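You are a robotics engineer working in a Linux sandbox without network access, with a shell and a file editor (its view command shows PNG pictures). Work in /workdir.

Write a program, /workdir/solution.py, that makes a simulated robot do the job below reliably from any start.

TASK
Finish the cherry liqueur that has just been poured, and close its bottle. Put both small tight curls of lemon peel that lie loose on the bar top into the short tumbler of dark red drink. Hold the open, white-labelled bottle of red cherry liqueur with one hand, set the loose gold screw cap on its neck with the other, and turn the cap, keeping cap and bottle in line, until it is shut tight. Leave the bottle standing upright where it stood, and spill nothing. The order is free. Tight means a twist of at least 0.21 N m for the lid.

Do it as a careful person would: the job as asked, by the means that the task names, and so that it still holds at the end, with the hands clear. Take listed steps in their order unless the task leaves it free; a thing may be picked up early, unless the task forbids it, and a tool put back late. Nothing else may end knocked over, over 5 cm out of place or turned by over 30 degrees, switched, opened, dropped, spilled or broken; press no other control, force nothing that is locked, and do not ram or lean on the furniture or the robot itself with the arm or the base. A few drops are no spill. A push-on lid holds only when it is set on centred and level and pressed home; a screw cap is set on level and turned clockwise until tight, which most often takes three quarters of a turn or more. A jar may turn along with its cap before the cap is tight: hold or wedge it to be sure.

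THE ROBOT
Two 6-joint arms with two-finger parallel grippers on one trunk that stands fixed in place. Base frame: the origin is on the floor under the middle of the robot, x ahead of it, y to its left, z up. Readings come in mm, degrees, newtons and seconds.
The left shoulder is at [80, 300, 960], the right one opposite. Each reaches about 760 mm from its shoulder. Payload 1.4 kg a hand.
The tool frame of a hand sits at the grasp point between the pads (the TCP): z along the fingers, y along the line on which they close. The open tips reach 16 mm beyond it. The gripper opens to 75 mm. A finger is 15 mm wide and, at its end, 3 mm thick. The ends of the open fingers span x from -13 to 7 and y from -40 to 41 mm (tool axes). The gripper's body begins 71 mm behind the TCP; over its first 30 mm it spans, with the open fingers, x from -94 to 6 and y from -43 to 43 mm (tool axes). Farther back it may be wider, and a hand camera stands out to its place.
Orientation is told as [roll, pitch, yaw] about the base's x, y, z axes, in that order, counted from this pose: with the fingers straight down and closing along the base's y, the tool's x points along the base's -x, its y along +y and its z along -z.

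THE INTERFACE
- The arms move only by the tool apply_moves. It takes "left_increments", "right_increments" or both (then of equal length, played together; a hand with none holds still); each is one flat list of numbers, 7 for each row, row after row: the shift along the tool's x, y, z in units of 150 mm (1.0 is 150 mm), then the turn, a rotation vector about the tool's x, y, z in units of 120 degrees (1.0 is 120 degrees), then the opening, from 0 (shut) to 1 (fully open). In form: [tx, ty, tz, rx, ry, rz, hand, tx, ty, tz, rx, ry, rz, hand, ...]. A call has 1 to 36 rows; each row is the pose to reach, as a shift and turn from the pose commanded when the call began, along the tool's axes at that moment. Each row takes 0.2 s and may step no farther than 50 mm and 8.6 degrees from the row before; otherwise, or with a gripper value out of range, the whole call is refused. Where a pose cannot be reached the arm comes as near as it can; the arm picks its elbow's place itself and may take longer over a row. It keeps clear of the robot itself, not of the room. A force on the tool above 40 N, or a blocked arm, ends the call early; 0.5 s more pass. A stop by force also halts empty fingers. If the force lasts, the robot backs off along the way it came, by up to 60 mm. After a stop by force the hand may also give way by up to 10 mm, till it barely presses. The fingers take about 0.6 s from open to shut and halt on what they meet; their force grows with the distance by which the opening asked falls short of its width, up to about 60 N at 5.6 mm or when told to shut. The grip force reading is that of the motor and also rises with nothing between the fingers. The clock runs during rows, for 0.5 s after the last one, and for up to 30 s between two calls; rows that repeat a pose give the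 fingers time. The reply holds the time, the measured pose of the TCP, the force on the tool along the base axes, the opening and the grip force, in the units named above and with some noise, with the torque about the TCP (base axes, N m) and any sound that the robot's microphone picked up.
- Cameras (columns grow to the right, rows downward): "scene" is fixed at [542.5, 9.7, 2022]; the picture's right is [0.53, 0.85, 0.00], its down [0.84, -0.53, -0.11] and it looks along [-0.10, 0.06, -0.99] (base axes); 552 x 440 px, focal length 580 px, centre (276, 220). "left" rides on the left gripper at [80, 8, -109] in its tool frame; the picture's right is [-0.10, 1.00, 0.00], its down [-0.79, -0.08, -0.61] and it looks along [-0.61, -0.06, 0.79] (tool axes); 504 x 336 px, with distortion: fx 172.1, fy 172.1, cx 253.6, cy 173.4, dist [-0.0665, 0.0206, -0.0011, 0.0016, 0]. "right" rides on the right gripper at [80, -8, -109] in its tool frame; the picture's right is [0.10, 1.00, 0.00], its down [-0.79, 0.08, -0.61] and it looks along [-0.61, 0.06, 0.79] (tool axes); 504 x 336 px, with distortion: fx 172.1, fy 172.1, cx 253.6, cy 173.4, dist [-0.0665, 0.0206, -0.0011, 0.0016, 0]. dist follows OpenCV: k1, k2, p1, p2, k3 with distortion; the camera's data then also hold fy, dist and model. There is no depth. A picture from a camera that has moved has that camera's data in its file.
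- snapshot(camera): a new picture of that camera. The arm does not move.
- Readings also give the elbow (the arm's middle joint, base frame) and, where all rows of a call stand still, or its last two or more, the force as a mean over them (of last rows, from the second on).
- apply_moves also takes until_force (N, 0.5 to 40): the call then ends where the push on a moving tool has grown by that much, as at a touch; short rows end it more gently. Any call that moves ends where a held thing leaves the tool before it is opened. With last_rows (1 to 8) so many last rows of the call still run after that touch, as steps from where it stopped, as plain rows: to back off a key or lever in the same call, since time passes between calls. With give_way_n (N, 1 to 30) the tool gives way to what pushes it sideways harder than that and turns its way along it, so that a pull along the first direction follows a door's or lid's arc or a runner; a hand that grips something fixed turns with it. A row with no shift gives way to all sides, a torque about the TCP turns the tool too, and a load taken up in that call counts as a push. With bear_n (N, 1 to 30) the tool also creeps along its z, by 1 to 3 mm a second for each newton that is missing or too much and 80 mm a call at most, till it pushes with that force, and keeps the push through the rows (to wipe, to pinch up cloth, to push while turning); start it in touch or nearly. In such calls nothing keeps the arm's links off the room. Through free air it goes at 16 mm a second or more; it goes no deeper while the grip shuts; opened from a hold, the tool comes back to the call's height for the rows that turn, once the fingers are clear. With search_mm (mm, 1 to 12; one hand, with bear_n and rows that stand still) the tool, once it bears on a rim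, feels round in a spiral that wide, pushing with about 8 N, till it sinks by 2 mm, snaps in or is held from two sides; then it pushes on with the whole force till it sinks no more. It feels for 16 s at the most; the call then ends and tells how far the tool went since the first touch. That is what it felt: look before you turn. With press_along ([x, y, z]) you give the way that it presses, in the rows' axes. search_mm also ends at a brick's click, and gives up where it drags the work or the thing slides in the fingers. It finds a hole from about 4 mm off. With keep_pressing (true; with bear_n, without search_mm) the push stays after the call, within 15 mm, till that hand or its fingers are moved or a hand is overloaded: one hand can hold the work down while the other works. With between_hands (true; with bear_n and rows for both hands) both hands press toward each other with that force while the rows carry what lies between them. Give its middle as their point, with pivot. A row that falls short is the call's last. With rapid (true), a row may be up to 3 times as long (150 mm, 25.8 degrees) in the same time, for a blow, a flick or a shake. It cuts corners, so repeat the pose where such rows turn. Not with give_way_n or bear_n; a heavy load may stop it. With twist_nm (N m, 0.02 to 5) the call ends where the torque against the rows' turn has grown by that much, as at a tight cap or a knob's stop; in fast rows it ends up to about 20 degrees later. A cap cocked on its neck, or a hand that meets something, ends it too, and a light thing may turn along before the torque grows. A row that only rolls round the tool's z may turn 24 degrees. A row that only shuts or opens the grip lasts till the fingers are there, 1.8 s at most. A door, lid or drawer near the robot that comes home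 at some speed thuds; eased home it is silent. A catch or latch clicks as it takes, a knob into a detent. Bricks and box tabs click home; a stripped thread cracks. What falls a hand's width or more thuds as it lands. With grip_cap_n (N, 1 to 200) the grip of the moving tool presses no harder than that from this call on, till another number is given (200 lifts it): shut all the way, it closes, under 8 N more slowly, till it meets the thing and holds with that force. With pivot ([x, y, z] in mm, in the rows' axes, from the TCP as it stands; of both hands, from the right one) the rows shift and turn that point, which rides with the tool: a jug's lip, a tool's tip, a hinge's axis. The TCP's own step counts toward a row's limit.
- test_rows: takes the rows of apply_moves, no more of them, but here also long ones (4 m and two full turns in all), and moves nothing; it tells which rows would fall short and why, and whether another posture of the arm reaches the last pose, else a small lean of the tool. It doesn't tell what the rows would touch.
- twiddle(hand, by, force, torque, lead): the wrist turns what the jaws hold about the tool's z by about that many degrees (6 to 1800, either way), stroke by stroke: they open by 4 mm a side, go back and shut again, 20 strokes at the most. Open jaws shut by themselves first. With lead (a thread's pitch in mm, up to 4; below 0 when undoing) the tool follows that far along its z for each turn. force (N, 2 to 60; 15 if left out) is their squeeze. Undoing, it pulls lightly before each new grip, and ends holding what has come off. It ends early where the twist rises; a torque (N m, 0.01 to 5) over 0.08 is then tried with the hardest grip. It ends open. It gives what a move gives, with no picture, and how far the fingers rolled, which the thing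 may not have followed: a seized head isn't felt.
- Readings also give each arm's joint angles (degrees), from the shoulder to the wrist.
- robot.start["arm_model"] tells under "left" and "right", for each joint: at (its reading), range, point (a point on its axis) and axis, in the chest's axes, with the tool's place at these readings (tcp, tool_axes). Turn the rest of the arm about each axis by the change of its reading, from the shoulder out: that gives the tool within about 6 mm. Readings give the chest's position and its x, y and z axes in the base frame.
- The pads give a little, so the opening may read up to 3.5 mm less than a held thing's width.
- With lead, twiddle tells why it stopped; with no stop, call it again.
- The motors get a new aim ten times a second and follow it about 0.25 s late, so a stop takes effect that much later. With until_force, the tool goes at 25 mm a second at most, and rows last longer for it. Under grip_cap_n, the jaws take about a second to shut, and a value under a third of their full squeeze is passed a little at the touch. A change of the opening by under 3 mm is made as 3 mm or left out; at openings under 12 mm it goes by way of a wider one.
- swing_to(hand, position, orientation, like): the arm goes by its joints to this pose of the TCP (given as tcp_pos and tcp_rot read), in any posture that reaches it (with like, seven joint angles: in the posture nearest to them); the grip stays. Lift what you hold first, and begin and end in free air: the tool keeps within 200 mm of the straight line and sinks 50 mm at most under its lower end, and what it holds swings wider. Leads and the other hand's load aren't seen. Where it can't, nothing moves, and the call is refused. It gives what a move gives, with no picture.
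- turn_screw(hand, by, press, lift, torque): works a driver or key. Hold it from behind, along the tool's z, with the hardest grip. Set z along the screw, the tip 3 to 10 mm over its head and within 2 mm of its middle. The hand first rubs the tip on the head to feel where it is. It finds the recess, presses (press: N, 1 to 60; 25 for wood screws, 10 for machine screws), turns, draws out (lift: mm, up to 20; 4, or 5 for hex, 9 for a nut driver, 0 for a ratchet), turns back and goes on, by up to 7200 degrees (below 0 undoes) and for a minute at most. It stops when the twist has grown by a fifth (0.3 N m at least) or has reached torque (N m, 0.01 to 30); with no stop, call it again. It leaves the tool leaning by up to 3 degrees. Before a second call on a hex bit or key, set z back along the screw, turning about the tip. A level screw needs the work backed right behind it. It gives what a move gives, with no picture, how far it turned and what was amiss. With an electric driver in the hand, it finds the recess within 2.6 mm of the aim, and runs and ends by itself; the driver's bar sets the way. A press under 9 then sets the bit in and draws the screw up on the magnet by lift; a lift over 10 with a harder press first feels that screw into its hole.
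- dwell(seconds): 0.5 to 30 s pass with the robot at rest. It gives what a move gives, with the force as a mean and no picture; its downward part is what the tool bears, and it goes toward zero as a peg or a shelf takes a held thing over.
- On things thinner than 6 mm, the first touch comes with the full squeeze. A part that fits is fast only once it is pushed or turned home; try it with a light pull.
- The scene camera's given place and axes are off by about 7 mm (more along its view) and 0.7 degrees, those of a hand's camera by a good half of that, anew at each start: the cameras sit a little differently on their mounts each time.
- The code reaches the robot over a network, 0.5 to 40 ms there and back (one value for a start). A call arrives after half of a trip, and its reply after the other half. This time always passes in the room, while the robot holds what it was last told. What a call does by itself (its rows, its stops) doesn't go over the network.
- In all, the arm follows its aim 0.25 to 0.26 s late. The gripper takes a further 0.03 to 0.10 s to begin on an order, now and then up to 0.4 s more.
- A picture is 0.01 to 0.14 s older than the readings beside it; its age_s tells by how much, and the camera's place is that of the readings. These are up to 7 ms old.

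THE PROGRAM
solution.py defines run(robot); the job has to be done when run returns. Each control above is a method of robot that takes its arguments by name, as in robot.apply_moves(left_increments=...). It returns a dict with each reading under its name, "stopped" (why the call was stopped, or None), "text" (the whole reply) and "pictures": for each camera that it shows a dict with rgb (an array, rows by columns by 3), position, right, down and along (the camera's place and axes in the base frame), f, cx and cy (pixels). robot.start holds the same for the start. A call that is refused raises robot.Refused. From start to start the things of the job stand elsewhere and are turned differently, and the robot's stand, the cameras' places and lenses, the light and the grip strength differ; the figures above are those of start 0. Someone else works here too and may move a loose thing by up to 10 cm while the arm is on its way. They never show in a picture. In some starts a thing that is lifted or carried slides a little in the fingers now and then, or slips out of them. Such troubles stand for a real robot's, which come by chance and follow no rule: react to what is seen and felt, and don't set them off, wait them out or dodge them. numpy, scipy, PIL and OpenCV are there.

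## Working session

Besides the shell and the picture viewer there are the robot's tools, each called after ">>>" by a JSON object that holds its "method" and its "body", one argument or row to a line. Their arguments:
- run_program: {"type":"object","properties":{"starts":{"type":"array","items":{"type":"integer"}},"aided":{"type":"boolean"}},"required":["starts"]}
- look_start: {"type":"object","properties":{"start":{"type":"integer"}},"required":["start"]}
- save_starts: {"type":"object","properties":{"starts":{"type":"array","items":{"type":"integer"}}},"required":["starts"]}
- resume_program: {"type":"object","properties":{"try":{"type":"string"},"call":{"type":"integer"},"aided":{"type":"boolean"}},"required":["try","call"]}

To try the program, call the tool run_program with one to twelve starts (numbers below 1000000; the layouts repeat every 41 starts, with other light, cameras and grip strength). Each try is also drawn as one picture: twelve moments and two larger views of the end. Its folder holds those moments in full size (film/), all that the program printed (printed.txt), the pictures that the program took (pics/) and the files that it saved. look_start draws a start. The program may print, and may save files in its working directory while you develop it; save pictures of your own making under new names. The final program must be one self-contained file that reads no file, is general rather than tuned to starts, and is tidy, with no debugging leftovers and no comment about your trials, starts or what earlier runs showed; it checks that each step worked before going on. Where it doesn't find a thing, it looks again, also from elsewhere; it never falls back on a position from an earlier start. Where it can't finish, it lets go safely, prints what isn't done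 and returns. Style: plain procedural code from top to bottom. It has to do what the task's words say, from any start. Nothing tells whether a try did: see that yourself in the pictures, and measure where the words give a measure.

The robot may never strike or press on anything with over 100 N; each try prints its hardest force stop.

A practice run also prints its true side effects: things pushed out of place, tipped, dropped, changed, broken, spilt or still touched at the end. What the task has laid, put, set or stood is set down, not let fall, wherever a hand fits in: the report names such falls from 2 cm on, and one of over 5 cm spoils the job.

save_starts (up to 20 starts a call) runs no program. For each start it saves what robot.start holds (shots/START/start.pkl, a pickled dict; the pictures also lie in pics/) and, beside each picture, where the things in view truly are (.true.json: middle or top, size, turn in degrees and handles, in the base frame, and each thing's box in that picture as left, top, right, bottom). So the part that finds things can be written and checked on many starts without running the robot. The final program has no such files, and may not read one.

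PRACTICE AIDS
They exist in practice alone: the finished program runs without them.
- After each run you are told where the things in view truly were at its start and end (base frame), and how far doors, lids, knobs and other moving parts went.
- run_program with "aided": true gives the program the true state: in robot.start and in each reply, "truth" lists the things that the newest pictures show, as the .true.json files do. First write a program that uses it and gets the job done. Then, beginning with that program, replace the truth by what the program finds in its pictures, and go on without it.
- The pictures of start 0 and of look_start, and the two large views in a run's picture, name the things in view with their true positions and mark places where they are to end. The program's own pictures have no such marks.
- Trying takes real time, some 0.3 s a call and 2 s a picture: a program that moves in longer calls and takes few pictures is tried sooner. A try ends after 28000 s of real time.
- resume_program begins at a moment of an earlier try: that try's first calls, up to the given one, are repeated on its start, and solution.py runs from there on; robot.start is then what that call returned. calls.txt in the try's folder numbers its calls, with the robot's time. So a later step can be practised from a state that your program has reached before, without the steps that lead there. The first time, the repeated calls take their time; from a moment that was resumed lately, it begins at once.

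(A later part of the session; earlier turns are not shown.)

```bash
cd /workdir/dev; ls; wc -l p[0-9]_*.py dbg.py; cat mk.sh; cat p1_base.py
```

```text
all.pkl
cal.pkl
calv.pkl
cam.py
curls.pkl
data.py
dbg.py
e1.py
e10.py
e11.py
e12.py
e13.py
e14.py
e15.py
e2.py
e3.py
e4.py
e5.py
e6.py
e7.py
e8.py
e9.py
ends.pkl
fake.py
fing.pkl
fshift.pkl
kin.py
lib.py
logs.py
mk.sh
mock.py
mont.py
mot.py
o1.txt
o2.txt
old
p1_base.py
p2_camera.py
p3_travel.py
p4_calib.py
p5_find.py
p6_plan.py
p7_look.py
p8_act.py
p9_cap.py
t1.py
t10.py
t11.py
t12.py
t13.py
t14.py
t15.py
t16.py
t17.py
t18.py
t19.py
t2.py
t20.py
t21.py
t22.py
t23.py
t24.py
t25.py
t26.py
t27.py
t28.py
t29.py
t3.py
t30.py
t31.py
t32.py
t33.py
t34.py
t35.py
t36.py
t37.py
t38.py
t39.py
t4.py
t40.py
t5.py
t6.py
t7.py
t8.py
t9.py
  379 p1_base.py
   72 p2_camera.py
  107 p3_travel.py
  122 p4_calib.py
  197 p5_find.py
  206 p6_plan.py
  117 p7_look.py
  196 p8_act.py
  145 p9_cap.py
   78 dbg.py
 1619 total
#!/bin/sh
cd /workdir/dev; cat p[0-9]_*.py > lib.py; cat lib.py "$@" > ../solution.py
"""Put two lemon curls into the tumbler and screw the cap onto the liqueur bottle.

Lengths are in mm, angles in degrees, places in the robot's base frame.
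"""
import cv2
import numpy as np
from scipy.optimize import least_squares
from scipy.spatial.transform import Rotation

# The robot.
HANDS = ("left", "right")
CAMERAS = HANDS + ("scene",)
SIDE = {"left": 1.0, "right": -1.0}
OTHER = {"left": "right", "right": "left"}
JOINT_LOW = np.array([-140.0, -65, 22, -84, 10, -112])
JOINT_HIGH = np.array([160.0, 112, 168, 84, 170, 112])
FINGERS_DOWN = np.diag([-1.0, 1.0, -1.0])
WRIST_TO_TCP = np.array([44.0, 0.0, 166.25])
FULL_OPENING = 75.0
CAMERA_PLACE = np.array([80.0, 8.0, -109.0])
CAMERA_TILT = 37.7
# Edges of the left gripper as its camera sees them: both ends, and the way from dark to light.
FINGER_EDGES = np.array([[[8.9, 37.5, -50], [8.9, 37.5, -5], [0, -1, 0]],
                         [[8.9, 56.7, -50], [8.9, 44.6, -22], [0, 1, 0]],
                         [[8.9, 40.4, -14], [8.9, 39.9, 8], [0, 1, 0]],
                         [[-36.7, 37.5, -30], [-10.2, 37.5, 10], [0, -1, 0]]])
BODY_EDGE = np.array([[[-0.5, -17, -71], [-0.5, 0, -71], [-0.7, 0, 0.7]]])
GRIPPER_EDGES = np.vstack([FINGER_EDGES, FINGER_EDGES * [1, -1, 1], BODY_EDGE, BODY_EDGE])
GRIPPER_MIDDLE = np.array([0.0, 0.0, -35.0])
DITHER = np.array([0.5, 1.1, -1.3, 1.2, 0.7, 0.7])
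STIFFNESS = np.array([80, 80, 80, 11.4, 10.3, 10])    # of the joints, in N m per radian
# Likely size and mean of a hand camera's errors: its arm's six joint offsets, the TCP's
# error in the first posture, and the camera's shift and turn on its mount.
ERROR_SPREAD = np.array([0.4, 0.25, 0.3, 2.3, 1.5, 2.3, 1.6, 1.6, 1.6, 1.9, 2.1, 3.8, 0.32, 0.2, 0.2])
ERROR_MEAN = np.array([0, 0, 0, 0, 0, 0, -1.0, 0, 0, 0, -0.5, 0.8, 0.5, 0, 0])

# The bar and the things on it. Profiles are (height over the bar, radius).
BAR_Z = 920.0
STRIP_DEPTH = 280.0
BOTTLE_PROFILE = np.array([[0, 36], [105, 36], [120, 34.5], [135, 30], [160, 20.5],
                           [182, 13.5], [195, 12.5], [253, 12.5]])
BOTTLE_HEIGHT = 253.0
BOTTLE_WEIGHT = 6.0    # N
TUMBLER_PROFILE = np.array([[0, 36.5], [92, 38.5]])
TUMBLER_HEIGHT = 92.0
DRINK_HEIGHT = 26.5
CAP_RADIUS = 16.0
CAP_HEIGHT = 22.0
CURL_RADIUS = 8.0
UP = np.array([0.0, 0.0, 1.0])

# Grips: the point of the tool where the thing sits, and how wide the fingers open for it.
PINCH_POINT = np.array([0.5, 0.0, 7.0])
CAP_POINT = np.array([0.0, 0.0, 2.0])
NECK_POINT = np.array([0.0, 0.0, 4.0])
CURL_OPENING = 44.0
CAP_OPENING = 54.0
NECK_OPENING = 60.0
NECK_GRIP_HEIGHT = 190.0
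CARRY_LIFT = 14.0
# Heights of the cap's middle: over the neck, on its rim, and slipped over it.
HOVER_HEIGHT = 277.0
RIM_HEIGHT = 264.0
SEATED_HEIGHT = 249.0
TIGHT_TWIST = 0.21    # N m
# How poorly a curl is held, by the angle from the fingers' closing line to its axis.
CURL_GRIP_COST = np.array([[0, 50], [10, 40], [20, 12], [30, 10], [42, 12], [60, 20], [70, 5], [80, 0], [100, 0],
                           [110, 5], [120, 35], [140, 40], [150, 22], [158, 22], [170, 50]])
# For each thing the squeeze in N, and the least and greatest width of a good grip.
GRIPS = {"curl": (4, 10, 36), "cap": (30, 26, 35), "bottle": (200, 18, 30)}

# Poses for the survey (see front_pose), and for a close look: the camera's distance,
# the slope of its line of sight, and how far under the picture's middle the thing lies.
SURVEY = ((-70, 190, 45, 50, 15), (0, 150, -15, 25, -30), (130, 290, 30, 38, 15),
          (210, 250, -15, 45, -20), (200, 150, 15, 40, 0), (90, 150, 20, 70, 0))
LOOKS = {"bottle": (260, 24, 14), "tumbler": (230, 35, 20), "small": (170, 45, 18)}

arms = {}    # per hand: commanded joints, opening, calibration
world = {}   # the robot, its last reply, the bar's edge and the things found


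# ---------------------------------------------------------------- kinematics

def turn(axis, angle):
    """Rotation matrices about axis 0, 1 or 2."""
    angle = np.radians(angle)
    matrix = np.zeros(np.shape(angle) + (3, 3))
    i, j = (axis + 1) % 3, (axis + 2) % 3
    matrix[..., axis, axis] = 1
    matrix[..., i, i] = matrix[..., j, j] = np.cos(angle)
    matrix[..., j, i] = np.sin(angle)
    matrix[..., i, j] = -np.sin(angle)
    return matrix


def aim(yaw, pitch, roll=0.0):
    """Tool axes with the fingers raised by pitch from straight down, toward yaw."""
    return turn(2, yaw) @ turn(1, -np.asarray(pitch)) @ FINGERS_DOWN @ turn(2, roll)


def rotation_vector(matrix):
    return Rotation.from_matrix(matrix).as_rotvec(degrees=True)


def heading(vector):
    return np.degrees(np.arctan2(vector[..., 1], vector[..., 0]))


def direction(angle):
    return turn(2, angle)[..., 0]


def length(vector):
    return np.linalg.norm(vector, axis=-1)


def at_height(place, height):
    """The point over place at this height over the bar."""
    return np.asarray(place) * [1, 1, 0] + UP * (BAR_Z + np.asarray(height)[..., None])


def arm_base(hand):
    return np.array([60.0, 300.0 * SIDE[hand], 960.0]) + arms[hand]["shift"]


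def bearing(hand, place):
    return heading(place - arm_base(hand))


def chain(hand, joints):
    """TCP, tool axes and centres of the links' bulk for joint angles (..., 6)."""
    q = np.moveaxis(joints, -1, 0)
    swing = turn(2, -SIDE[hand] * q[0])
    shoulder = arm_base(hand) + 20 * swing[..., 0]
    elbow = shoulder + 264 * (swing @ turn(1, q[1]))[..., 2]
    forearm = swing @ turn(1, q[1] + q[2])
    crank = elbow - 60 * forearm[..., 0]
    knuckle = crank + 245 * forearm[..., 2]
    link = swing @ turn(1, q[1] + q[2] + q[3])
    wrist = knuckle + 74 * link[..., 2]
    axes = link @ turn(0, SIDE[hand] * (90 - q[4])) @ turn(2, -SIDE[hand] * q[5])
    bulk = [shoulder + (elbow - shoulder) * k for k in (0.55, 0.78, 1)]
    bulk += [crank + (knuckle - crank) * k for k in np.linspace(0, 1, 6)]
    bulk += [(knuckle + wrist) / 2, wrist, wrist - 55 * link[..., 0]]
    return wrist + axes @ WRIST_TO_TCP, axes, np.stack(bulk, -2)


def tool_pose(hand, joints):
    return chain(hand, joints)[:2]


def solve_joints(hand, place, axes):
    """Joint angles for tool poses; NaN where the arm is too short."""
    wrist = place - axes @ WRIST_TO_TCP - arm_base(hand)
    swing = heading(wrist)
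    local = turn(2, -swing) @ axes
    bend = -np.degrees(np.arcsin(np.clip(local[..., 1, 2], -1, 1)))
    pitch = (np.degrees(np.arctan2(local[..., 0, 2], local[..., 2, 2])) + 60) % 360 - 60
    roll = heading((turn(0, -bend) @ turn(1, -pitch) @ local)[..., 0])
    out = length(wrist[..., :2]) - 20 - 74 * np.sin(np.radians(pitch))
    high = wrist[..., 2] - 74 * np.cos(np.radians(pitch))
    forearm = np.hypot(245, 60)
    cosine = (out ** 2 + high ** 2 - 264 ** 2 - forearm ** 2) / (2 * 264 * forearm)
    fold = np.arccos(np.where(np.abs(cosine) <= 1, cosine, np.nan))
    shoulder = np.degrees(np.arctan2(out, high)
                          - np.arctan2(forearm * np.sin(fold), 264 + forearm * cosine))
    elbow = np.degrees(fold + np.arctan2(60, 245))
    side = SIDE[hand]
    return np.stack([-side * swing, shoulder, elbow, pitch - shoulder - elbow,
                     90 - side * bend, -side * roll], -1)


def in_range(hand, joints):
    read = joints - arms[hand]["offset"]
    return ((read >= JOINT_LOW) & (read <= JOINT_HIGH)).all(-1)


def flex(joints):
    """How far the joints give under the arm's own weight, unseen by the motors."""
    upper, fore, link = np.moveaxis(np.radians(np.cumsum(joints[..., 1:4], -1)), -1, 0)
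    bend, none = np.radians(joints[..., 4]), np.zeros_like(link)
    return np.stack([none, 0.21 * np.sin(upper) + 0.05 * np.sin(fore), 0.21 * np.sin(fore),
                     0.5 * np.sin(link), -0.28 * np.cos(bend) * np.cos(link), none], -1)


def motor_pose(hand, joints):
    """The tool's pose as the robot reckons it for these joint angles."""
    return tool_pose(hand, joints - flex(joints))


def sag(hand, joints, weight):
    """How far the joints give way under a weight at the TCP."""
    nudged = tool_pose(hand, joints[..., None, :] + 0.1 * np.eye(6))[0]
    levers = (nudged[..., 2] - tool_pose(hand, joints)[0][..., 2:]) / np.radians(0.1) / 1000
    return np.degrees(weight * levers / STIFFNESS)


def read_joints(hand):
    """The joints' angles but for their offsets, from the TCP reading, which is finer than their own."""
    reply = world["reply"]
    axes = Rotation.from_euler("xyz", reply[hand + "_tcp_rot"], degrees=True).as_matrix()
    joints = solve_joints(hand, reply[hand + "_tcp_pos"] + arms[hand]["shift"], axes @ FINGERS_DOWN)
    coarse = np.delete(reply[hand + "_joint angles"], 2)
    joints = joints if np.abs(joints - coarse).max() < 1 else coarse
    return joints + flex(joints)


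def true_joints(hand):
    return read_joints(hand) + arms[hand]["offset"]


def true_pose(hand):
    return tool_pose(hand, true_joints(hand))


def aimed_joints(hand):
    return arms[hand]["command"] + arms[hand]["offset"]


# ----------------------------------------------------------------- clearance

def finger_points(opening):
    """Points on the outline of both fingers, in tool axes."""
    points = []
    for z, top in ((15, -4), (6, -10), (-4, -18), (-17, -29), (-30, -41), (-44, -59), (-58, -92)):
        thickness = 3 + (15 - z) * 0.27
        for side in (-1, 1):
            inner, outer = side * opening / 2, side * (opening / 2 + thickness)
            points += [[6, inner, z], [6, outer, z], [top, inner, z],
                       [(top + 6) / 2, (inner + outer) / 2, z]]
    return np.array(points)


def arm_spheres(hand, joints, opening):
    """Centres and radii of spheres that stand for the arm; the fingers come first."""
    place, axes, bulk = chain(hand, joints)
    fingers = finger_points(opening)
    body = [[x, y, z, 8] for x in (-86, -58, -30, -2) for y in (-35, -12, 12, 35) for z in (-72, -93)]
    body += [[-44, 0, z, 33] for z in (-110, -135)]
    body += [[x, 0, -114, 7] for x in (5, 25, 45, 62)] + [[83, 8 * SIDE[hand], -112, 19]]
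    body = np.array(body, float)
    local = np.vstack([fingers, body[:, :3]])
    centres = place[..., None, :] + local @ np.swapaxes(axes, -1, -2)
    radii = np.concatenate([np.zeros(len(fingers)), body[:, 3], np.full(bulk.shape[-2], 40.0)])
    return np.concatenate([centres, bulk], -2), radii


def corner_distance(a, b):
    """Signed distance to the quadrant a < 0, b < 0."""
    return np.hypot(np.maximum(a, 0), np.maximum(b, 0)) + np.minimum(np.maximum(a, b), 0)


def depth_on_bar(place):
    return place @ direction(world["bar_heading"]) - world["bar_edge"]


def thing_distance(name, place, points):
    radial = length(points[..., :2] - place[:2])
    height = points[..., 2] - BAR_Z
    if name == "bottle":
        return corner_distance(radial - np.interp(height, *BOTTLE_PROFILE.T), height - BOTTLE_HEIGHT - 4)
    if name == "tumbler":
        wall = np.abs(radial - np.interp(height, *TUMBLER_PROFILE.T)) - 1.5
        return np.minimum(corner_distance(wall, height - TUMBLER_HEIGHT),
                          corner_distance(radial - 35, height - DRINK_HEIGHT))
    return corner_distance(radial - CAP_RADIUS, height - CAP_HEIGHT)


def clearance(hand, joints, opening, ignore=(), things=None, partner=None):
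    """Least distance of the arm from the room, the things and the other arm.

    ignore names things to leave out; "bar" in it lets the fingers alone touch the bar.
    partner gives the other arm's joints in place of its present ones.
    """
    points, radii = arm_spheres(hand, joints, opening)
    depth, height = depth_on_bar(points), points[..., 2] - BAR_Z
    gap = corner_distance(-depth, height)
    if "bar" in ignore:
        gap[..., radii == 0] = np.inf
    gap = np.minimum(gap, corner_distance(world["free_depth"] - depth, height - 310))
    gap = np.minimum(gap, corner_distance(points[..., 0] - 205, height + 10))
    gap = np.minimum(gap, length(points[..., :2]) - 70)
    for name, place in (world["things"] if things is None else things).items():
        if name not in ignore:
            gap = np.minimum(gap, thing_distance(name, place, points))
    gap = (gap - radii).min(-1)
    other = OTHER[hand]
    if other not in ignore:
        theirs, their_radii = arm_spheres(other, aimed_joints(other) if partner is None else partner,
                                          arms[other]["opening"])
        square = (points ** 2).sum(-1)[..., None] + (theirs ** 2).sum(-1) - 2 * points @ theirs.T
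        apart = (np.sqrt(np.maximum(square, 0)) - their_radii).min(-1) - radii
        gap = np.minimum(gap, apart.min(-1) - 10)
    return gap


# -------------------------------------------------------------------- motion

def spaced(hand, path, step):
    """The joint path after its first point, cut into rows of at most step."""
    rows = []
    for start, end in zip(path[:-1], path[1:]):
        places, axes = tool_pose(hand, np.linspace(start, end, 9))
        turned = length(rotation_vector(np.swapaxes(axes[:-1], 1, 2) @ axes[1:])).max()
        count = 8 * max(length(np.diff(places, axis=0)).max() / step, turned / 7.5)
        rows += list(np.linspace(start, end, int(count) + 2)[1:])
    return np.array(rows)


def follow(hand, path, step=40.0, **options):
    """Move through true joint angles. Returns the reason if the move was stopped."""
    arm = arms[hand]
    if not np.isfinite(path).all():
        return "out of reach"
    rows = spaced(hand, np.vstack([arm["command"], np.asarray(path) - arm["offset"]]), step)
    for first in range(0, len(rows), 36):
        part = rows[first:first + 36]
        origin, frame = motor_pose(hand, arm["command"])
        places, axes = motor_pose(hand, part)
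        increments = np.column_stack([(places - origin) @ frame / 150,
                                      rotation_vector(frame.T @ axes) / 120,
                                      np.full(len(part), arm["asked"] / FULL_OPENING)])
        world["reply"] = world["robot"].apply_moves(
            **{hand + "_increments": increments.ravel().tolist()}, **options)
        arm["command"] = part[-1]
        if world["reply"]["stopped"] or "out of reach" in world["reply"]["text"]:
            arm["command"] = read_joints(hand)
            return world["reply"]["stopped"] or "out of reach"
    return None


def rocking(sizes):
    """Swings to and fro that keep the joints from sticking, one row for each size."""
    return (sizes * (-1) ** np.arange(len(sizes)))[:, None] * DITHER


def shake(hand, joints):
    """Rock the joints about their aim, less and less, so that friction lets them settle there."""
    return follow(hand, joints + rocking(np.append(np.linspace(1.3, 0.3, 14), 0)))


def settle(hand, joints, tolerance=1.5):
    """Bring the arm truly to joints, making up for its friction and sag."""
    goal, target = tool_pose(hand, joints)[0], joints
    for _ in range(3):
        stopped = shake(hand, target)
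        if stopped or length(true_pose(hand)[0] - goal) < tolerance:
            return stopped
        target = target + np.clip(joints - true_joints(hand), -1, 1)
    return None


def straight(hand, place, axes=None):
    """Joint path that takes the TCP to place on a straight line."""
    origin, frame = tool_pose(hand, aimed_joints(hand))
    swing = np.zeros(3) if axes is None else rotation_vector(frame.T @ axes)
    share = np.linspace(0, 1, 2 + int(max(length(place - origin) / 25, length(swing) / 7)))[1:, None]
    return solve_joints(hand, origin + share * (place - origin),
                        frame @ Rotation.from_rotvec(share * swing, degrees=True).as_matrix())


def set_grip(hand, opening, force=None):
    """Open or shut the fingers and return the width that they reach."""
    arms[hand]["asked"] = opening
    follow(hand, [aimed_joints(hand)], **({} if force is None else {"grip_cap_n": force}))
    arms[hand]["opening"] = world["reply"][hand + "_gripper_width"]
    return arms[hand]["opening"]


def begin(robot):
    world.update(robot=robot, reply=robot.start, things={}, curl_axes={}, free_depth=0.0, calibrated=False,
                 errors={camera: ERROR_MEAN * (camera in HANDS) for camera in CAMERAS},
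                 curls_added=0, tight=False, home=None, bottle_turn=0.0)
    for hand in HANDS:
        arms[hand] = {"offset": np.zeros(6), "shift": np.zeros(3),
                      "asked": FULL_OPENING, "opening": FULL_OPENING,
                      "load": None, "source": None, "way_out": None}
        arms[hand]["command"] = arms[hand]["first_joints"] = read_joints(hand)
        arms[hand]["first_place"] = true_pose(hand)[0]
```

```bash
cd /workdir/dev; cat p2_*.py p3_*.py
```

```text
# ------------------------------------------------------------------- cameras

def project(view, points):
    """Pixel columns and rows of points; NaN for those behind the camera or far off its axis."""
    local = (points - view["place"]) @ view["axes"].T
    ahead = np.where(local[..., 2] > 0.4 * length(local), local[..., 2], np.nan)
    x, y = local[..., 0] / ahead, local[..., 1] / ahead
    k1, k2, p1, p2, k3 = view["distortion"]
    square = x * x + y * y
    scale = 1 + square * (k1 + square * (k2 + square * k3))
    bent = np.stack([x * scale + 2 * p1 * x * y + p2 * (square + 2 * x * x),
                     y * scale + 2 * p2 * x * y + p1 * (square + 2 * y * y)], -1)
    return bent * np.diag(view["lens"])[:2] + view["lens"][:2, 2]


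def camera_rays(view, pixels):
    """Unit rays through pixels, in the camera's axes."""
    flat = cv2.undistortPointsIter(np.asarray(pixels, float).reshape(-1, 1, 2), view["lens"],
                                   view["distortion"], None, None, (3, 20, 1e-9)).reshape(-1, 2)
    rays = np.column_stack([flat, np.ones(len(flat))])
    return rays / length(rays)[:, None]


def sample(image, pixels):
    """The image's values at pixels; NaN outside it."""
    flat = np.nan_to_num(pixels.reshape(-1, 2), nan=-9.0).astype(np.float32)
    padded = np.pad(flat, ((0, -len(flat) % 1024), (0, 0))).reshape(-1, 1024, 2)
    values = cv2.remap(image, padded, None, cv2.INTER_LINEAR, borderValue=(np.nan,) * 4)
    return values.reshape(-1, *image.shape[2:])[:len(flat)].reshape(*pixels.shape[:-1], *image.shape[2:])


def values_at(view, image, points):
    return sample(image, project(view, points))


def balanced(rgb):
    """The picture without its colour cast; most of the room is grey."""
    tint = np.median(((rgb + 2) / (rgb[..., 1:2] + 2)).reshape(-1, 3), axis=0)
    return np.minimum(rgb * (tint.max() / tint), 255) * (tint[1] / tint.max())


def make_view(camera, picture):
    rough = np.array([picture["right"], picture["down"], picture["along"]], float)
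    lens = np.array([[picture["f"], 0, picture["cx"] - 0.5],
                     [0, picture.get("fy", picture["f"]), picture["cy"] - 0.5], [0, 0, 1]])
    view = {"camera": camera, "rgb": balanced(np.asarray(picture["rgb"], np.float32)), "lens": lens,
            "distortion": np.array(picture.get("dist", np.zeros(5)), float),
            "place": np.array(picture["position"], float),
            "axes": Rotation.from_matrix(rough).as_matrix()}
    view["shade"] = np.log(view["rgb"].mean(-1) + 12)
    return view


def find_mat(views, angles, distances, gaps):
    """Heading and distance of the bar's front edge, told by the pale mat behind the dark strip."""
    scores = np.zeros((len(angles), len(distances)))
    for row, angle in enumerate(angles):
        normal = direction(angle)
        line = (BAR_Z * UP + (distances + STRIP_DEPTH)[:, None, None] * normal
                + np.arange(-900.0, 900, 15)[:, None] * direction(angle + 90))
        steps = [values_at(view, view["shade"], line + gap * normal)
                 - values_at(view, view["shade"], line - gap * normal) for view in views for gap in gaps]
        scores[row] = np.nansum(np.clip(steps, -1, 1), axis=(0, 2))
    row, column = np.unravel_index(scores.argmax(), scores.shape)
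    return angles[row], distances[column]


def find_bar(view):
    angle, distance = find_mat([view], np.arange(-70, 70, 2.0), np.arange(170, 720, 10.0), (20, 60))
    return find_mat([view], angle + np.arange(-3, 3, 0.25), distance + np.arange(-25, 25, 1.0), (3, 6))


# ------------------------------------------------------------------ planning

def grid(*ranges):
    """All combinations of the ranges' values, one flat array for each range."""
    return [values.ravel().astype(float) for values in np.meshgrid(*ranges, indexing="ij")]


def choose(hand, paths, costs, opening, least, ample, **options):
    """Index and total cost of the best of paths (n, poses, 6), or (None, inf).

    A path must keep least clear of everything; each mm short of ample adds 1 to its cost.
    """
    usable = np.flatnonzero(in_range(hand, paths).all(-1))
    usable = usable[np.argsort(costs[usable], kind="stable")]
    best, lowest = None, np.inf
    size = max(1, 200 // paths.shape[1])
    for first in range(0, len(usable), size):
        part = usable[first:first + size]
        if costs[part[0]] >= lowest:
            break
        gaps = clearance(hand, paths[part], opening, **options).min(-1)
        totals = np.where(gaps >= least, costs[part] + np.maximum(ample - gaps, 0), np.inf)
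        if totals.min() < lowest:
            best, lowest = part[totals.argmin()], totals.min()
    return best, lowest


def route(hand, goal):
    """Joint path from the arm's pose to goal through free air, or None."""
    start, opening = aimed_joints(hand), arms[hand]["opening"]
    ends = clearance(hand, np.array([start, goal]), opening)
    random = np.random.default_rng(0)

    def span(a, b):
        return length((a - b) * [8, 7, 5, 3, 3, 1.5])

    def free(a, b, margin):
        line = np.linspace(a, b, 3 + int(span(a, b) / 14))
        need = np.minimum(ends[0] - 2 + 0.12 * span(line, start), ends[1] - 2 + 0.12 * span(line, goal))
        need = np.minimum(need, margin)
        return all((clearance(hand, line[k::3], opening) >= need[k::3]).all() for k in (1, 2, 0))

    for margin in (25, 12):
        if free(start, goal, margin):
            return [goal]
        share = random.uniform(0, 1, (500, 1))
        spread = random.uniform(0.15, 1, (500, 1)) * [25, 30, 30, 30, 35, 15]
        stops = start + share * (goal - start) + spread * random.normal(size=(500, 6))
        stops = stops[in_range(hand, stops)]
        stops = stops[clearance(hand, stops, opening) >= margin]
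        stops = stops[np.argsort(span(stops, start) + span(stops, goal))][:120]
        firsts, lasts = [], []
        for stop in stops:
            from_start, to_goal = free(start, stop, margin), free(stop, goal, margin)
            if from_start and to_goal:
                return [stop, goal]
            firsts += [stop] * from_start
            lasts += [stop] * to_goal
        pairs = sorted(([a, b] for a in firsts for b in lasts),
                       key=lambda pair: span(start, pair[0]) + span(*pair) + span(pair[1], goal))
        for a, b in pairs[:150]:
            if free(a, b, margin):
                return [a, b, goal]
    return None


def travel(hand, goal):
    """Go to goal through free air. Tells whether the arm got there."""
    path = route(hand, goal)
    if path is None:
        return False
    return follow(hand, [*np.repeat(path, 2, axis=0), goal, goal]) is None


def front_pose(hand, inward, height, yaw, pitch, roll, depth=0.0):
    """Joints for a pose in front of the bar, as like the one asked for as there is room for.

    inward, yaw and roll count toward the robot's middle, from the arm's base and the bar's normal.
    """
    normal, side = direction(world["bar_heading"]), -SIDE[hand]
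    back, shift, rise, tilt = grid(np.arange(0, 420, 20), (-60, 0, 60), (-80, -40, 0, 40), (0, 12, 24))
    places = (at_height(arm_base(hand), height + rise)
              + (depth - back - depth_on_bar(arm_base(hand)))[:, None] * normal
              + (side * (inward + shift))[:, None] * np.cross(UP, normal))
    poses = solve_joints(hand, places, aim(world["bar_heading"] + side * yaw, pitch + tilt, side * roll))
    costs = 0.1 * back + 0.15 * np.abs(shift) + 0.2 * np.abs(rise) + 0.6 * tilt
    best, _ = choose(hand, poses[:, None], costs, arms[hand]["opening"], 20, 40)
    return None if best is None else poses[best]


def park(hand):
    goal = front_pose(hand, -60, 130, 10, 25, 0, depth=-150)
    return goal is not None and travel(hand, goal)


def leave_start(hand):
    """Draw the hand back from the bar and raise it above the bar's top."""
    place, axes = tool_pose(hand, aimed_joints(hand))
    points, radii = arm_spheres(hand, aimed_joints(hand), FULL_OPENING)
    back = np.clip((depth_on_bar(points) + radii).max() + 20, 0, max(place[0] - 228, 0))
    place = place - back * direction(world["bar_heading"])
    for goal in (place, np.maximum(place, [-np.inf, -np.inf, BAR_Z + 50])):
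        path = straight(hand, goal)
        if in_range(hand, path).all():
            follow(hand, path, step=25)
```

```bash
cd /workdir/dev; cat p4_*.py p5_*.py
```

```text
# --------------------------------------------------------------- calibration

def mounted(view, errors):
    """The view with its camera's errors applied; a hand's camera is told in the tool's axes."""
    place, axes = view["mount"]
    return {**view, "place": place + errors[9:12] @ axes,
            "axes": Rotation.from_rotvec(errors[12:], degrees=True).as_matrix() @ axes}


def camera_pose(view, errors):
    """Place and axes of a view's camera, given that camera's errors."""
    own = mounted(view, errors)
    place, axes = own["place"], own["axes"]
    if view["camera"] in HANDS:
        arm = arms[view["camera"]]
        joints = np.array([view["arms"][view["camera"]], arm["first_joints"]]) + errors[:6]
        (tool, first), (frame, _) = tool_pose(view["camera"], joints)
        place, axes = arm["first_place"] + errors[6:9] + tool - first + frame @ place, axes @ frame.T
    return place, axes


def unhidden(view):
    """Mask of the pixels that the robot's arms do not cover."""
    mask = np.ones(view["shade"].shape, np.uint8)
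    for hand in HANDS:
        joints = view["arms"][hand] + arms[hand]["offset"]
        place, axes, bulk = chain(hand, joints)
        fingers = finger_points(view["openings"][hand])
        body = np.column_stack(grid((-94, 6), (-45, 45), (-62, -101, -125)))
        for part in (fingers[fingers[:, 1] < 0], fingers[fingers[:, 1] > 0], body):
            outline = project(view, place + part @ axes.T)
            outline = outline[np.isfinite(outline).all(1)].astype(np.int32)
            if len(outline) > 2:
                cv2.fillConvexPoly(mask, cv2.convexHull(outline), 0)
        if hand != view["camera"]:
            centres = np.vstack([bulk, place + axes @ [-44, 0, -125]])
            for centre, pixel in zip(centres, project(view, centres)):
                if np.isfinite(pixel).all():
                    radius = 45 * view["lens"][0, 0] / ((centre - view["place"]) @ view["axes"][2])
                    cv2.circle(mask, pixel.astype(int).tolist(), int(radius), 0, -1)
    return cv2.erode(mask, np.ones((9, 9))) > 0


def straight_edges(view):
    """For each straight edge in the view, the normal of its plane and its length in pixels."""
    grey = (255 * (view["rgb"].mean(-1) / 255) ** 0.7).astype(np.uint8)
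    ends = cv2.createLineSegmentDetector(cv2.LSD_REFINE_STD).detect(grey)[0]
    ends = np.zeros((0, 2, 2)) if ends is None else ends.reshape(-1, 2, 2)
    sizes = length(ends[:, 0] - ends[:, 1])
    keep = (sizes > 14) & (sample(view["seen"].astype(np.float32), ends.mean(1)) > 0.9)
    if not keep.any():
        return np.zeros((0, 3)), np.zeros(0)
    normals = np.cross(camera_rays(view, ends[keep, 0]), camera_rays(view, ends[keep, 1]))
    return normals / length(normals)[:, None], sizes[keep]


def find_gripper(hand, views):
    """Where the open gripper's middle lies in the axes of its own camera."""
    view = mounted(views[0], ERROR_MEAN)
    shade = cv2.GaussianBlur(np.mean([view["shade"] for view in views], 0), (0, 0), 0.7)
    first, last, lighter = np.moveaxis(GRIPPER_EDGES * [1, SIDE[hand], 1], 1, 0)
    points = np.linspace(first, last, 8)
    best = np.zeros(3)
    for step in (2.0, 0.7, 0.2):
        shifts = best + step * np.column_stack(grid(*[range(-7, 8)] * 3))
        light, dark = (values_at(view, shade, points + shifts[:, None, None] + side * lighter) for side in (0.9, -0.9))
        best = shifts[np.clip(light - dark, -0.6, 0.6).mean((1, 2)).argmax()]
    return view["axes"] @ (GRIPPER_MIDDLE + best - view["place"])


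def calibrate(views, marks, widths):
    """Fit the cameras' errors, the bar's heading and the places of marks to the views.

    The room's straight edges run along, across or upright to the bar; marks are yellow things on it.
    widths are the outlier limits of the successive rounds. Returns the marks' places.
    """
    count = len(ERROR_SPREAD)
    state = np.concatenate([world["errors"][camera] for camera in CAMERAS]
                           + [[world["bar_heading"]], marks[:, :2].ravel()])
    shared = np.arange(3 * count, len(state))
    spread = np.concatenate([ERROR_SPREAD, ERROR_SPREAD, 1.8 * ERROR_SPREAD, np.full(len(shared), 500.0)])
    expected = np.concatenate([ERROR_MEAN, ERROR_MEAN, np.zeros(count), state[shared]])

    def misfit(view, values, pairing=None):
        place, axes = camera_pose(view, values[:count])
        normals, sizes = view["edges"]
        slants = np.degrees(normals @ axes @ turn(2, values[count]))
        places = np.column_stack([values[count + 1:].reshape(-1, 2), marks[:, 2]])
        misses = project({**view, "place": place, "axes": axes}, places)[:, None] - view["blobs"][:, :2]
        if pairing is None:
            near = length(misses) * length(places - place)[:, None] / view["lens"][0, 0] < 25
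            pairing = np.abs(slants).argmin(1), near & (near.sum(1, keepdims=True) == 1)
        slants = slants[np.arange(len(slants)), pairing[0]] / np.hypot(0.4, 16 / sizes)
        misses = [slants, misses[pairing[1]].ravel()]
        if view["camera"] in HANDS:
            own = mounted(view, values[:count])
            misses.append(own["axes"] @ (GRIPPER_MIDDLE - own["place"]) - arms[view["camera"]]["gripper"])
        return np.concatenate(misses), pairing

    for width in widths:
        normal, pull = np.diag(spread ** -2), (expected - state) / spread ** 2
        for view in views:
            used = np.concatenate([count * CAMERAS.index(view["camera"]) + np.arange(count), shared])
            misses, pairing = misfit(view, state[used])
            slopes = np.nan_to_num([(misfit(view, state[used] + step, pairing)[0] - misses) / 0.01
                                    for step in 0.01 * np.eye(len(used))])
            weighted = slopes / (1 + (misses / width) ** 2) ** 2
            normal[np.ix_(used, used)] += weighted @ slopes.T
            pull[used] -= weighted @ misses
        state = state + np.linalg.solve(normal, pull)

    world["errors"] = dict(zip(CAMERAS, state[:3 * count].reshape(3, count)))
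    world["bar_heading"] = state[3 * count]
    for hand, arm in arms.items():
        arm["offset"] = world["errors"][hand][:6]
        arm["shift"] = arm["shift"] + (arm["first_place"] + world["errors"][hand][6:9]
                                       - tool_pose(hand, arm["first_joints"] + arm["offset"])[0])
    for view in views:
        view["place"], view["axes"] = camera_pose(view, world["errors"][view["camera"]])
    return np.column_stack([state[shared[1:]].reshape(-1, 2), marks[:, 2]])


# ------------------------------------------------------------ finding things

def on_plane(view, pixels, height):
    """Where the rays through pixels meet the level at this height over the bar."""
    rays = camera_rays(view, pixels) @ view["axes"]
    return view["place"] + rays * (BAR_Z + height - view["place"][2]) / np.minimum(rays[:, 2:], -1e-3)


def yellow_mask(view):
    """Yellow and golden pixels, with the white glints next to them."""
    red, green, blue = np.moveaxis(cv2.GaussianBlur(view["rgb"], (0, 0), 0.6), -1, 0)
    yellow = np.minimum(red, 1.25 * green) - blue
    mask = (yellow > 0.2 * red + 7) & (green > 0.66 * red)
    mask &= yellow > 0.25 * cv2.dilate(yellow, np.ones((5, 5)))
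    ground = cv2.medianBlur(green.astype(np.uint8), 31).astype(np.float32)
    glint = (green > 1.6 * ground + 20) & (yellow > -5) & (cv2.dilate(mask.astype(np.uint8), np.ones((7, 7))) > 0)
    return cv2.morphologyEx((mask | glint).astype(np.uint8), cv2.MORPH_CLOSE, np.ones((3, 3)))


def yellow_blobs(view):
    """Middle column and row, and size in pixels, of each yellow patch that is wholly in sight."""
    count, labels = cv2.connectedComponents(cv2.dilate(view["yellow"], None))
    hidden = np.pad(~view["seen"][1:-1, 1:-1], 1, constant_values=True)
    blobs = []
    for label in np.setdiff1d(np.arange(1, count), labels[hidden]):
        pixels = np.argwhere((labels == label) & (view["yellow"] > 0))[:, ::-1].astype(np.float32)
        if len(pixels) > 6:
            middle, sides, _ = cv2.minAreaRect(pixels)
            blobs.append([*middle, max(sides) + 1])
    return np.reshape(blobs, (-1, 3))


def nearest_blob(view, place, height):
    """The place on the bar under the view's yellow patch that lies nearest to place."""
    spots = at_height(on_plane(view, view["blobs"][:, :2], height), 0)
    return spots[length(spots - place).argmin()]


def in_sight(view, points):
    return sample(view["seen"].astype(np.float32), project(view, points)) > 0.9


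def yellow_things(views, tolerance=9.0):
    """Places of the small yellow things on the dark strip, each with the views that show it."""
    origins, rays, owners = [], [], []
    for index, view in enumerate(views):
        for blob in view["blobs"]:
            offset = on_plane(view, blob[:2], 9)[0] - view["place"]
            size = blob[2] * (offset @ view["axes"][2]) / view["lens"][0, 0]
            afloat = "tumbler" in world["things"] and length(
                on_plane(view, blob[:2], DRINK_HEIGHT)[0, :2] - world["things"]["tumbler"][:2]) < 40
            if -15 < depth_on_bar(view["place"] + offset) < STRIP_DEPTH + 30 and 11 < size < 62 and not afloat:
                origins.append(view["place"])
                rays.append(offset)
                owners.append(index)
    origins, rays, owners = np.reshape(origins, (-1, 3)), np.reshape(rays, (-1, 3)), np.array(owners)
    found = []
    while len(rays):
        ranges = length(rays)
        across = (np.eye(3) - rays[:, :, None] * rays[:, None] / ranges[:, None, None] ** 2)
        across = across / np.minimum(tolerance * (0.7 + ranges / 1000), 1.5 * tolerance)[:, None, None]

        def support(place):
            return length(np.einsum("nij,nj->ni", across, place - origins)) < 1

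        place = max(origins + rays, key=lambda guess: support(guess).sum())
        for _ in range(3):
            near = support(place)
            misses = np.einsum("nij,nj->ni", across[near], origins[near] - place)
            place = place + np.append(np.linalg.lstsq(across[near, :, :2].reshape(-1, 2), misses.ravel())[0], 0)
        found.append((place, np.unique(owners[near])))
        origins, rays, owners = origins[~near], rays[~near], owners[~near]
    return found


def ring(view, places, radius, height, angles):
    """Points round each of places, at angles from the side that faces the camera."""
    facing = heading(view["place"] - places)
    return at_height(places, height)[..., None, :] + radius * direction(facing[..., None] + np.asarray(angles))


def cap_likeness(place, views):
    """How much of a cap's outline the yellow thing at place fills; a curl fills about half."""
    shares = []
    for view in views:
        points = np.vstack([ring(view, place, 13, 21, np.arange(0, 360, 30)),
                            ring(view, place, 14, 9, np.arange(-75, 76, 25))])
        shares.append(np.nanmean(np.append(values_at(view, view["yellow"].astype(np.float32), points), 0)))
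    return np.median(shares)


def fit_curl(views, place):
    """Heading of the axis of the curl near place, and its middle as the first view shows it."""
    along, across = grid(np.linspace(-1, 1, 25), (-1, 0, 1))
    winding = np.radians(-260 * along)
    ribbon = np.column_stack([12.5 * along + 2.5 * across * (1 - 0.4 * along ** 2),
                              7 * np.sin(winding), CURL_RADIUS + 7 * np.cos(winding)])
    angles = np.arange(0, 180, 5.0)
    ribbons = ribbon @ np.swapaxes(turn(2, angles), 1, 2)
    middles, scores = [], []
    for view in views:
        spot = nearest_blob(view, place, CURL_RADIUS)
        middles.append(spot + np.column_stack(grid(range(-4, 5), range(-4, 5), [0])))
        yellow = cv2.GaussianBlur(view["yellow"].astype(np.float32), (0, 0), 0.8)
        scores.append(np.nan_to_num(values_at(view, yellow, middles[-1][:, None, None] + ribbons)).mean(-1))
    best = np.sum(np.max(scores, 1), 0).argmax()
    return angles[best], middles[0][scores[0][:, best].argmax()]


def behind_bottle(view, places):
    """Whether the bottle's body stands between the camera and each of places."""
    line = at_height(places, 15)[..., None, :]
    line = line + np.linspace(0, 1, 30)[:, None] * (view["place"] - line)
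    return thing_distance("bottle", world["things"]["bottle"], line).min(-1) < 12


def band_score(name, view, places):
    """How well the view shows the bottle's red foot or the tumbler's dark drink at places; NaN if hidden."""
    if name == "bottle":
        image, radius, height, under = view["redness"], 35.0, 9, (44, 0)
    else:
        image, radius, height, under = view["darkness"], 34.0, 20, (40, 5)
    arc = np.arange(-60, 61, 20)
    inside = values_at(view, image, ring(view, places, radius - 1, height, arc))
    flanks = values_at(view, image, ring(view, places, radius - 3, height, (-70, 70)))
    ahead = values_at(view, image, ring(view, places, *under, arc))
    beside = values_at(view, image, ring(view, places, radius + 7, height, (-80, 80)))
    front = np.clip((inside - ahead) / 0.25, -1, 1).mean(-1)
    sides = np.clip((flanks - beside) / 0.25, -1, 1)
    score = (front + np.minimum(front, sides.min(-1)) + 0.5 * np.minimum(front, sides.max(-1))) / 2.5
    if name == "bottle":
        return score
    strip = values_at(view, image, strip_places(30, STRIP_DEPTH - 15))
    darker = np.median(inside, -1) - np.median(np.append(strip[np.isfinite(strip)], 0))
    return np.where(behind_bottle(view, places), np.nan, np.minimum(score, 0.5 + darker / 0.3))


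def outline_score(name, view, places):
    """Mean strength of the picture's edges along the outline of the thing at places."""
    def side(profile, heights, angle):
        return np.concatenate([ring(view, places, np.interp(h, *profile.T), h, [angle]) for h in heights], -2)

    if name == "bottle":
        steps = [side(BOTTLE_PROFILE, np.linspace(5, 110, 12), angle) for angle in (-83, 83)]
        steps.append(ring(view, places, 35, 3, np.arange(-75, 76, 15)))
        ridges = []
    else:
        steps = [ring(view, places, 33, DRINK_HEIGHT, np.arange(0, 360, 20)),
                 ring(view, places, 33, 14.5, np.arange(-60, 61, 15))]
        ridges = [side(TUMBLER_PROFILE, np.linspace(30, 88, 8), angle) for angle in (-83, 83)]
        ridges.append(ring(view, places, 38.5, TUMBLER_HEIGHT, np.arange(0, 360, 15)))
    strengths = []
    for index, line in enumerate(steps + ridges):
        pixels = project(view, line)
        along = np.gradient(pixels, axis=-2)
        normal = 1.2 * along[..., ::-1] * [1, -1] / (length(along)[..., None] + 1e-6)
        before, on, after = (sample(view["tones"], pixels + k * normal) for k in (-1, 0, 1))
        contrast = length(after - before) if index < len(steps) else length(2 * on - before - after)
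        strengths.append(np.nan_to_num(np.minimum(contrast / 0.5, 1), nan=0.15))
    return np.concatenate(strengths, -1).mean(-1)


def find_glass(name, views, places):
    """The likeliest place of the bottle or tumbler, searched from places, and its score."""
    def band(spots):
        scores = np.array([band_score(name, view, spots) for view in views])
        return np.nansum(np.maximum(scores, -0.1), 0) / np.maximum(np.isfinite(scores).sum(0), 0.4 * len(views))

    def fit(spots):
        return band(spots) + 2 * np.mean([outline_score(name, view, spots) for view in views], 0)

    unlikely = 0.01 * np.clip(depth_on_bar(places) - STRIP_DEPTH, 0, 30)
    spots = places[np.argsort(unlikely - band(places))[:12]]
    for step in (1.5, 0.4):
        spots = spots[fit(spots).argmax()] + step * np.column_stack(grid(range(-5, 6), range(-5, 6), [0]))
    best = spots[fit(spots).argmax()]
    return best, band(best[None])[0]


def strip_places(step=7.0, deepest=STRIP_DEPTH + 55):
    normal = direction(world["bar_heading"])
    depth, across = grid(np.arange(25, deepest, step), np.arange(-650, 750, step))
    return BAR_Z * UP + (world["bar_edge"] + depth)[:, None] * normal + across[:, None] * np.cross(UP, normal)


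def prepare(view):
    """Add to a view what the searches look at."""
    view["seen"] = unhidden(view)
    view["edges"] = straight_edges(view)
    view["yellow"] = yellow_mask(view)
    view["blobs"] = yellow_blobs(view)
    rgb = np.where(view["seen"][..., None], view["rgb"], np.nan).astype(np.float32)
    view["tones"] = np.log(rgb + 12)
    view["darkness"] = -view["tones"].mean(-1)
    view["redness"] = view["tones"][..., 0] - view["tones"][..., 1] - np.maximum(view["tones"][..., 1] - view["tones"][..., 2], 0)
```

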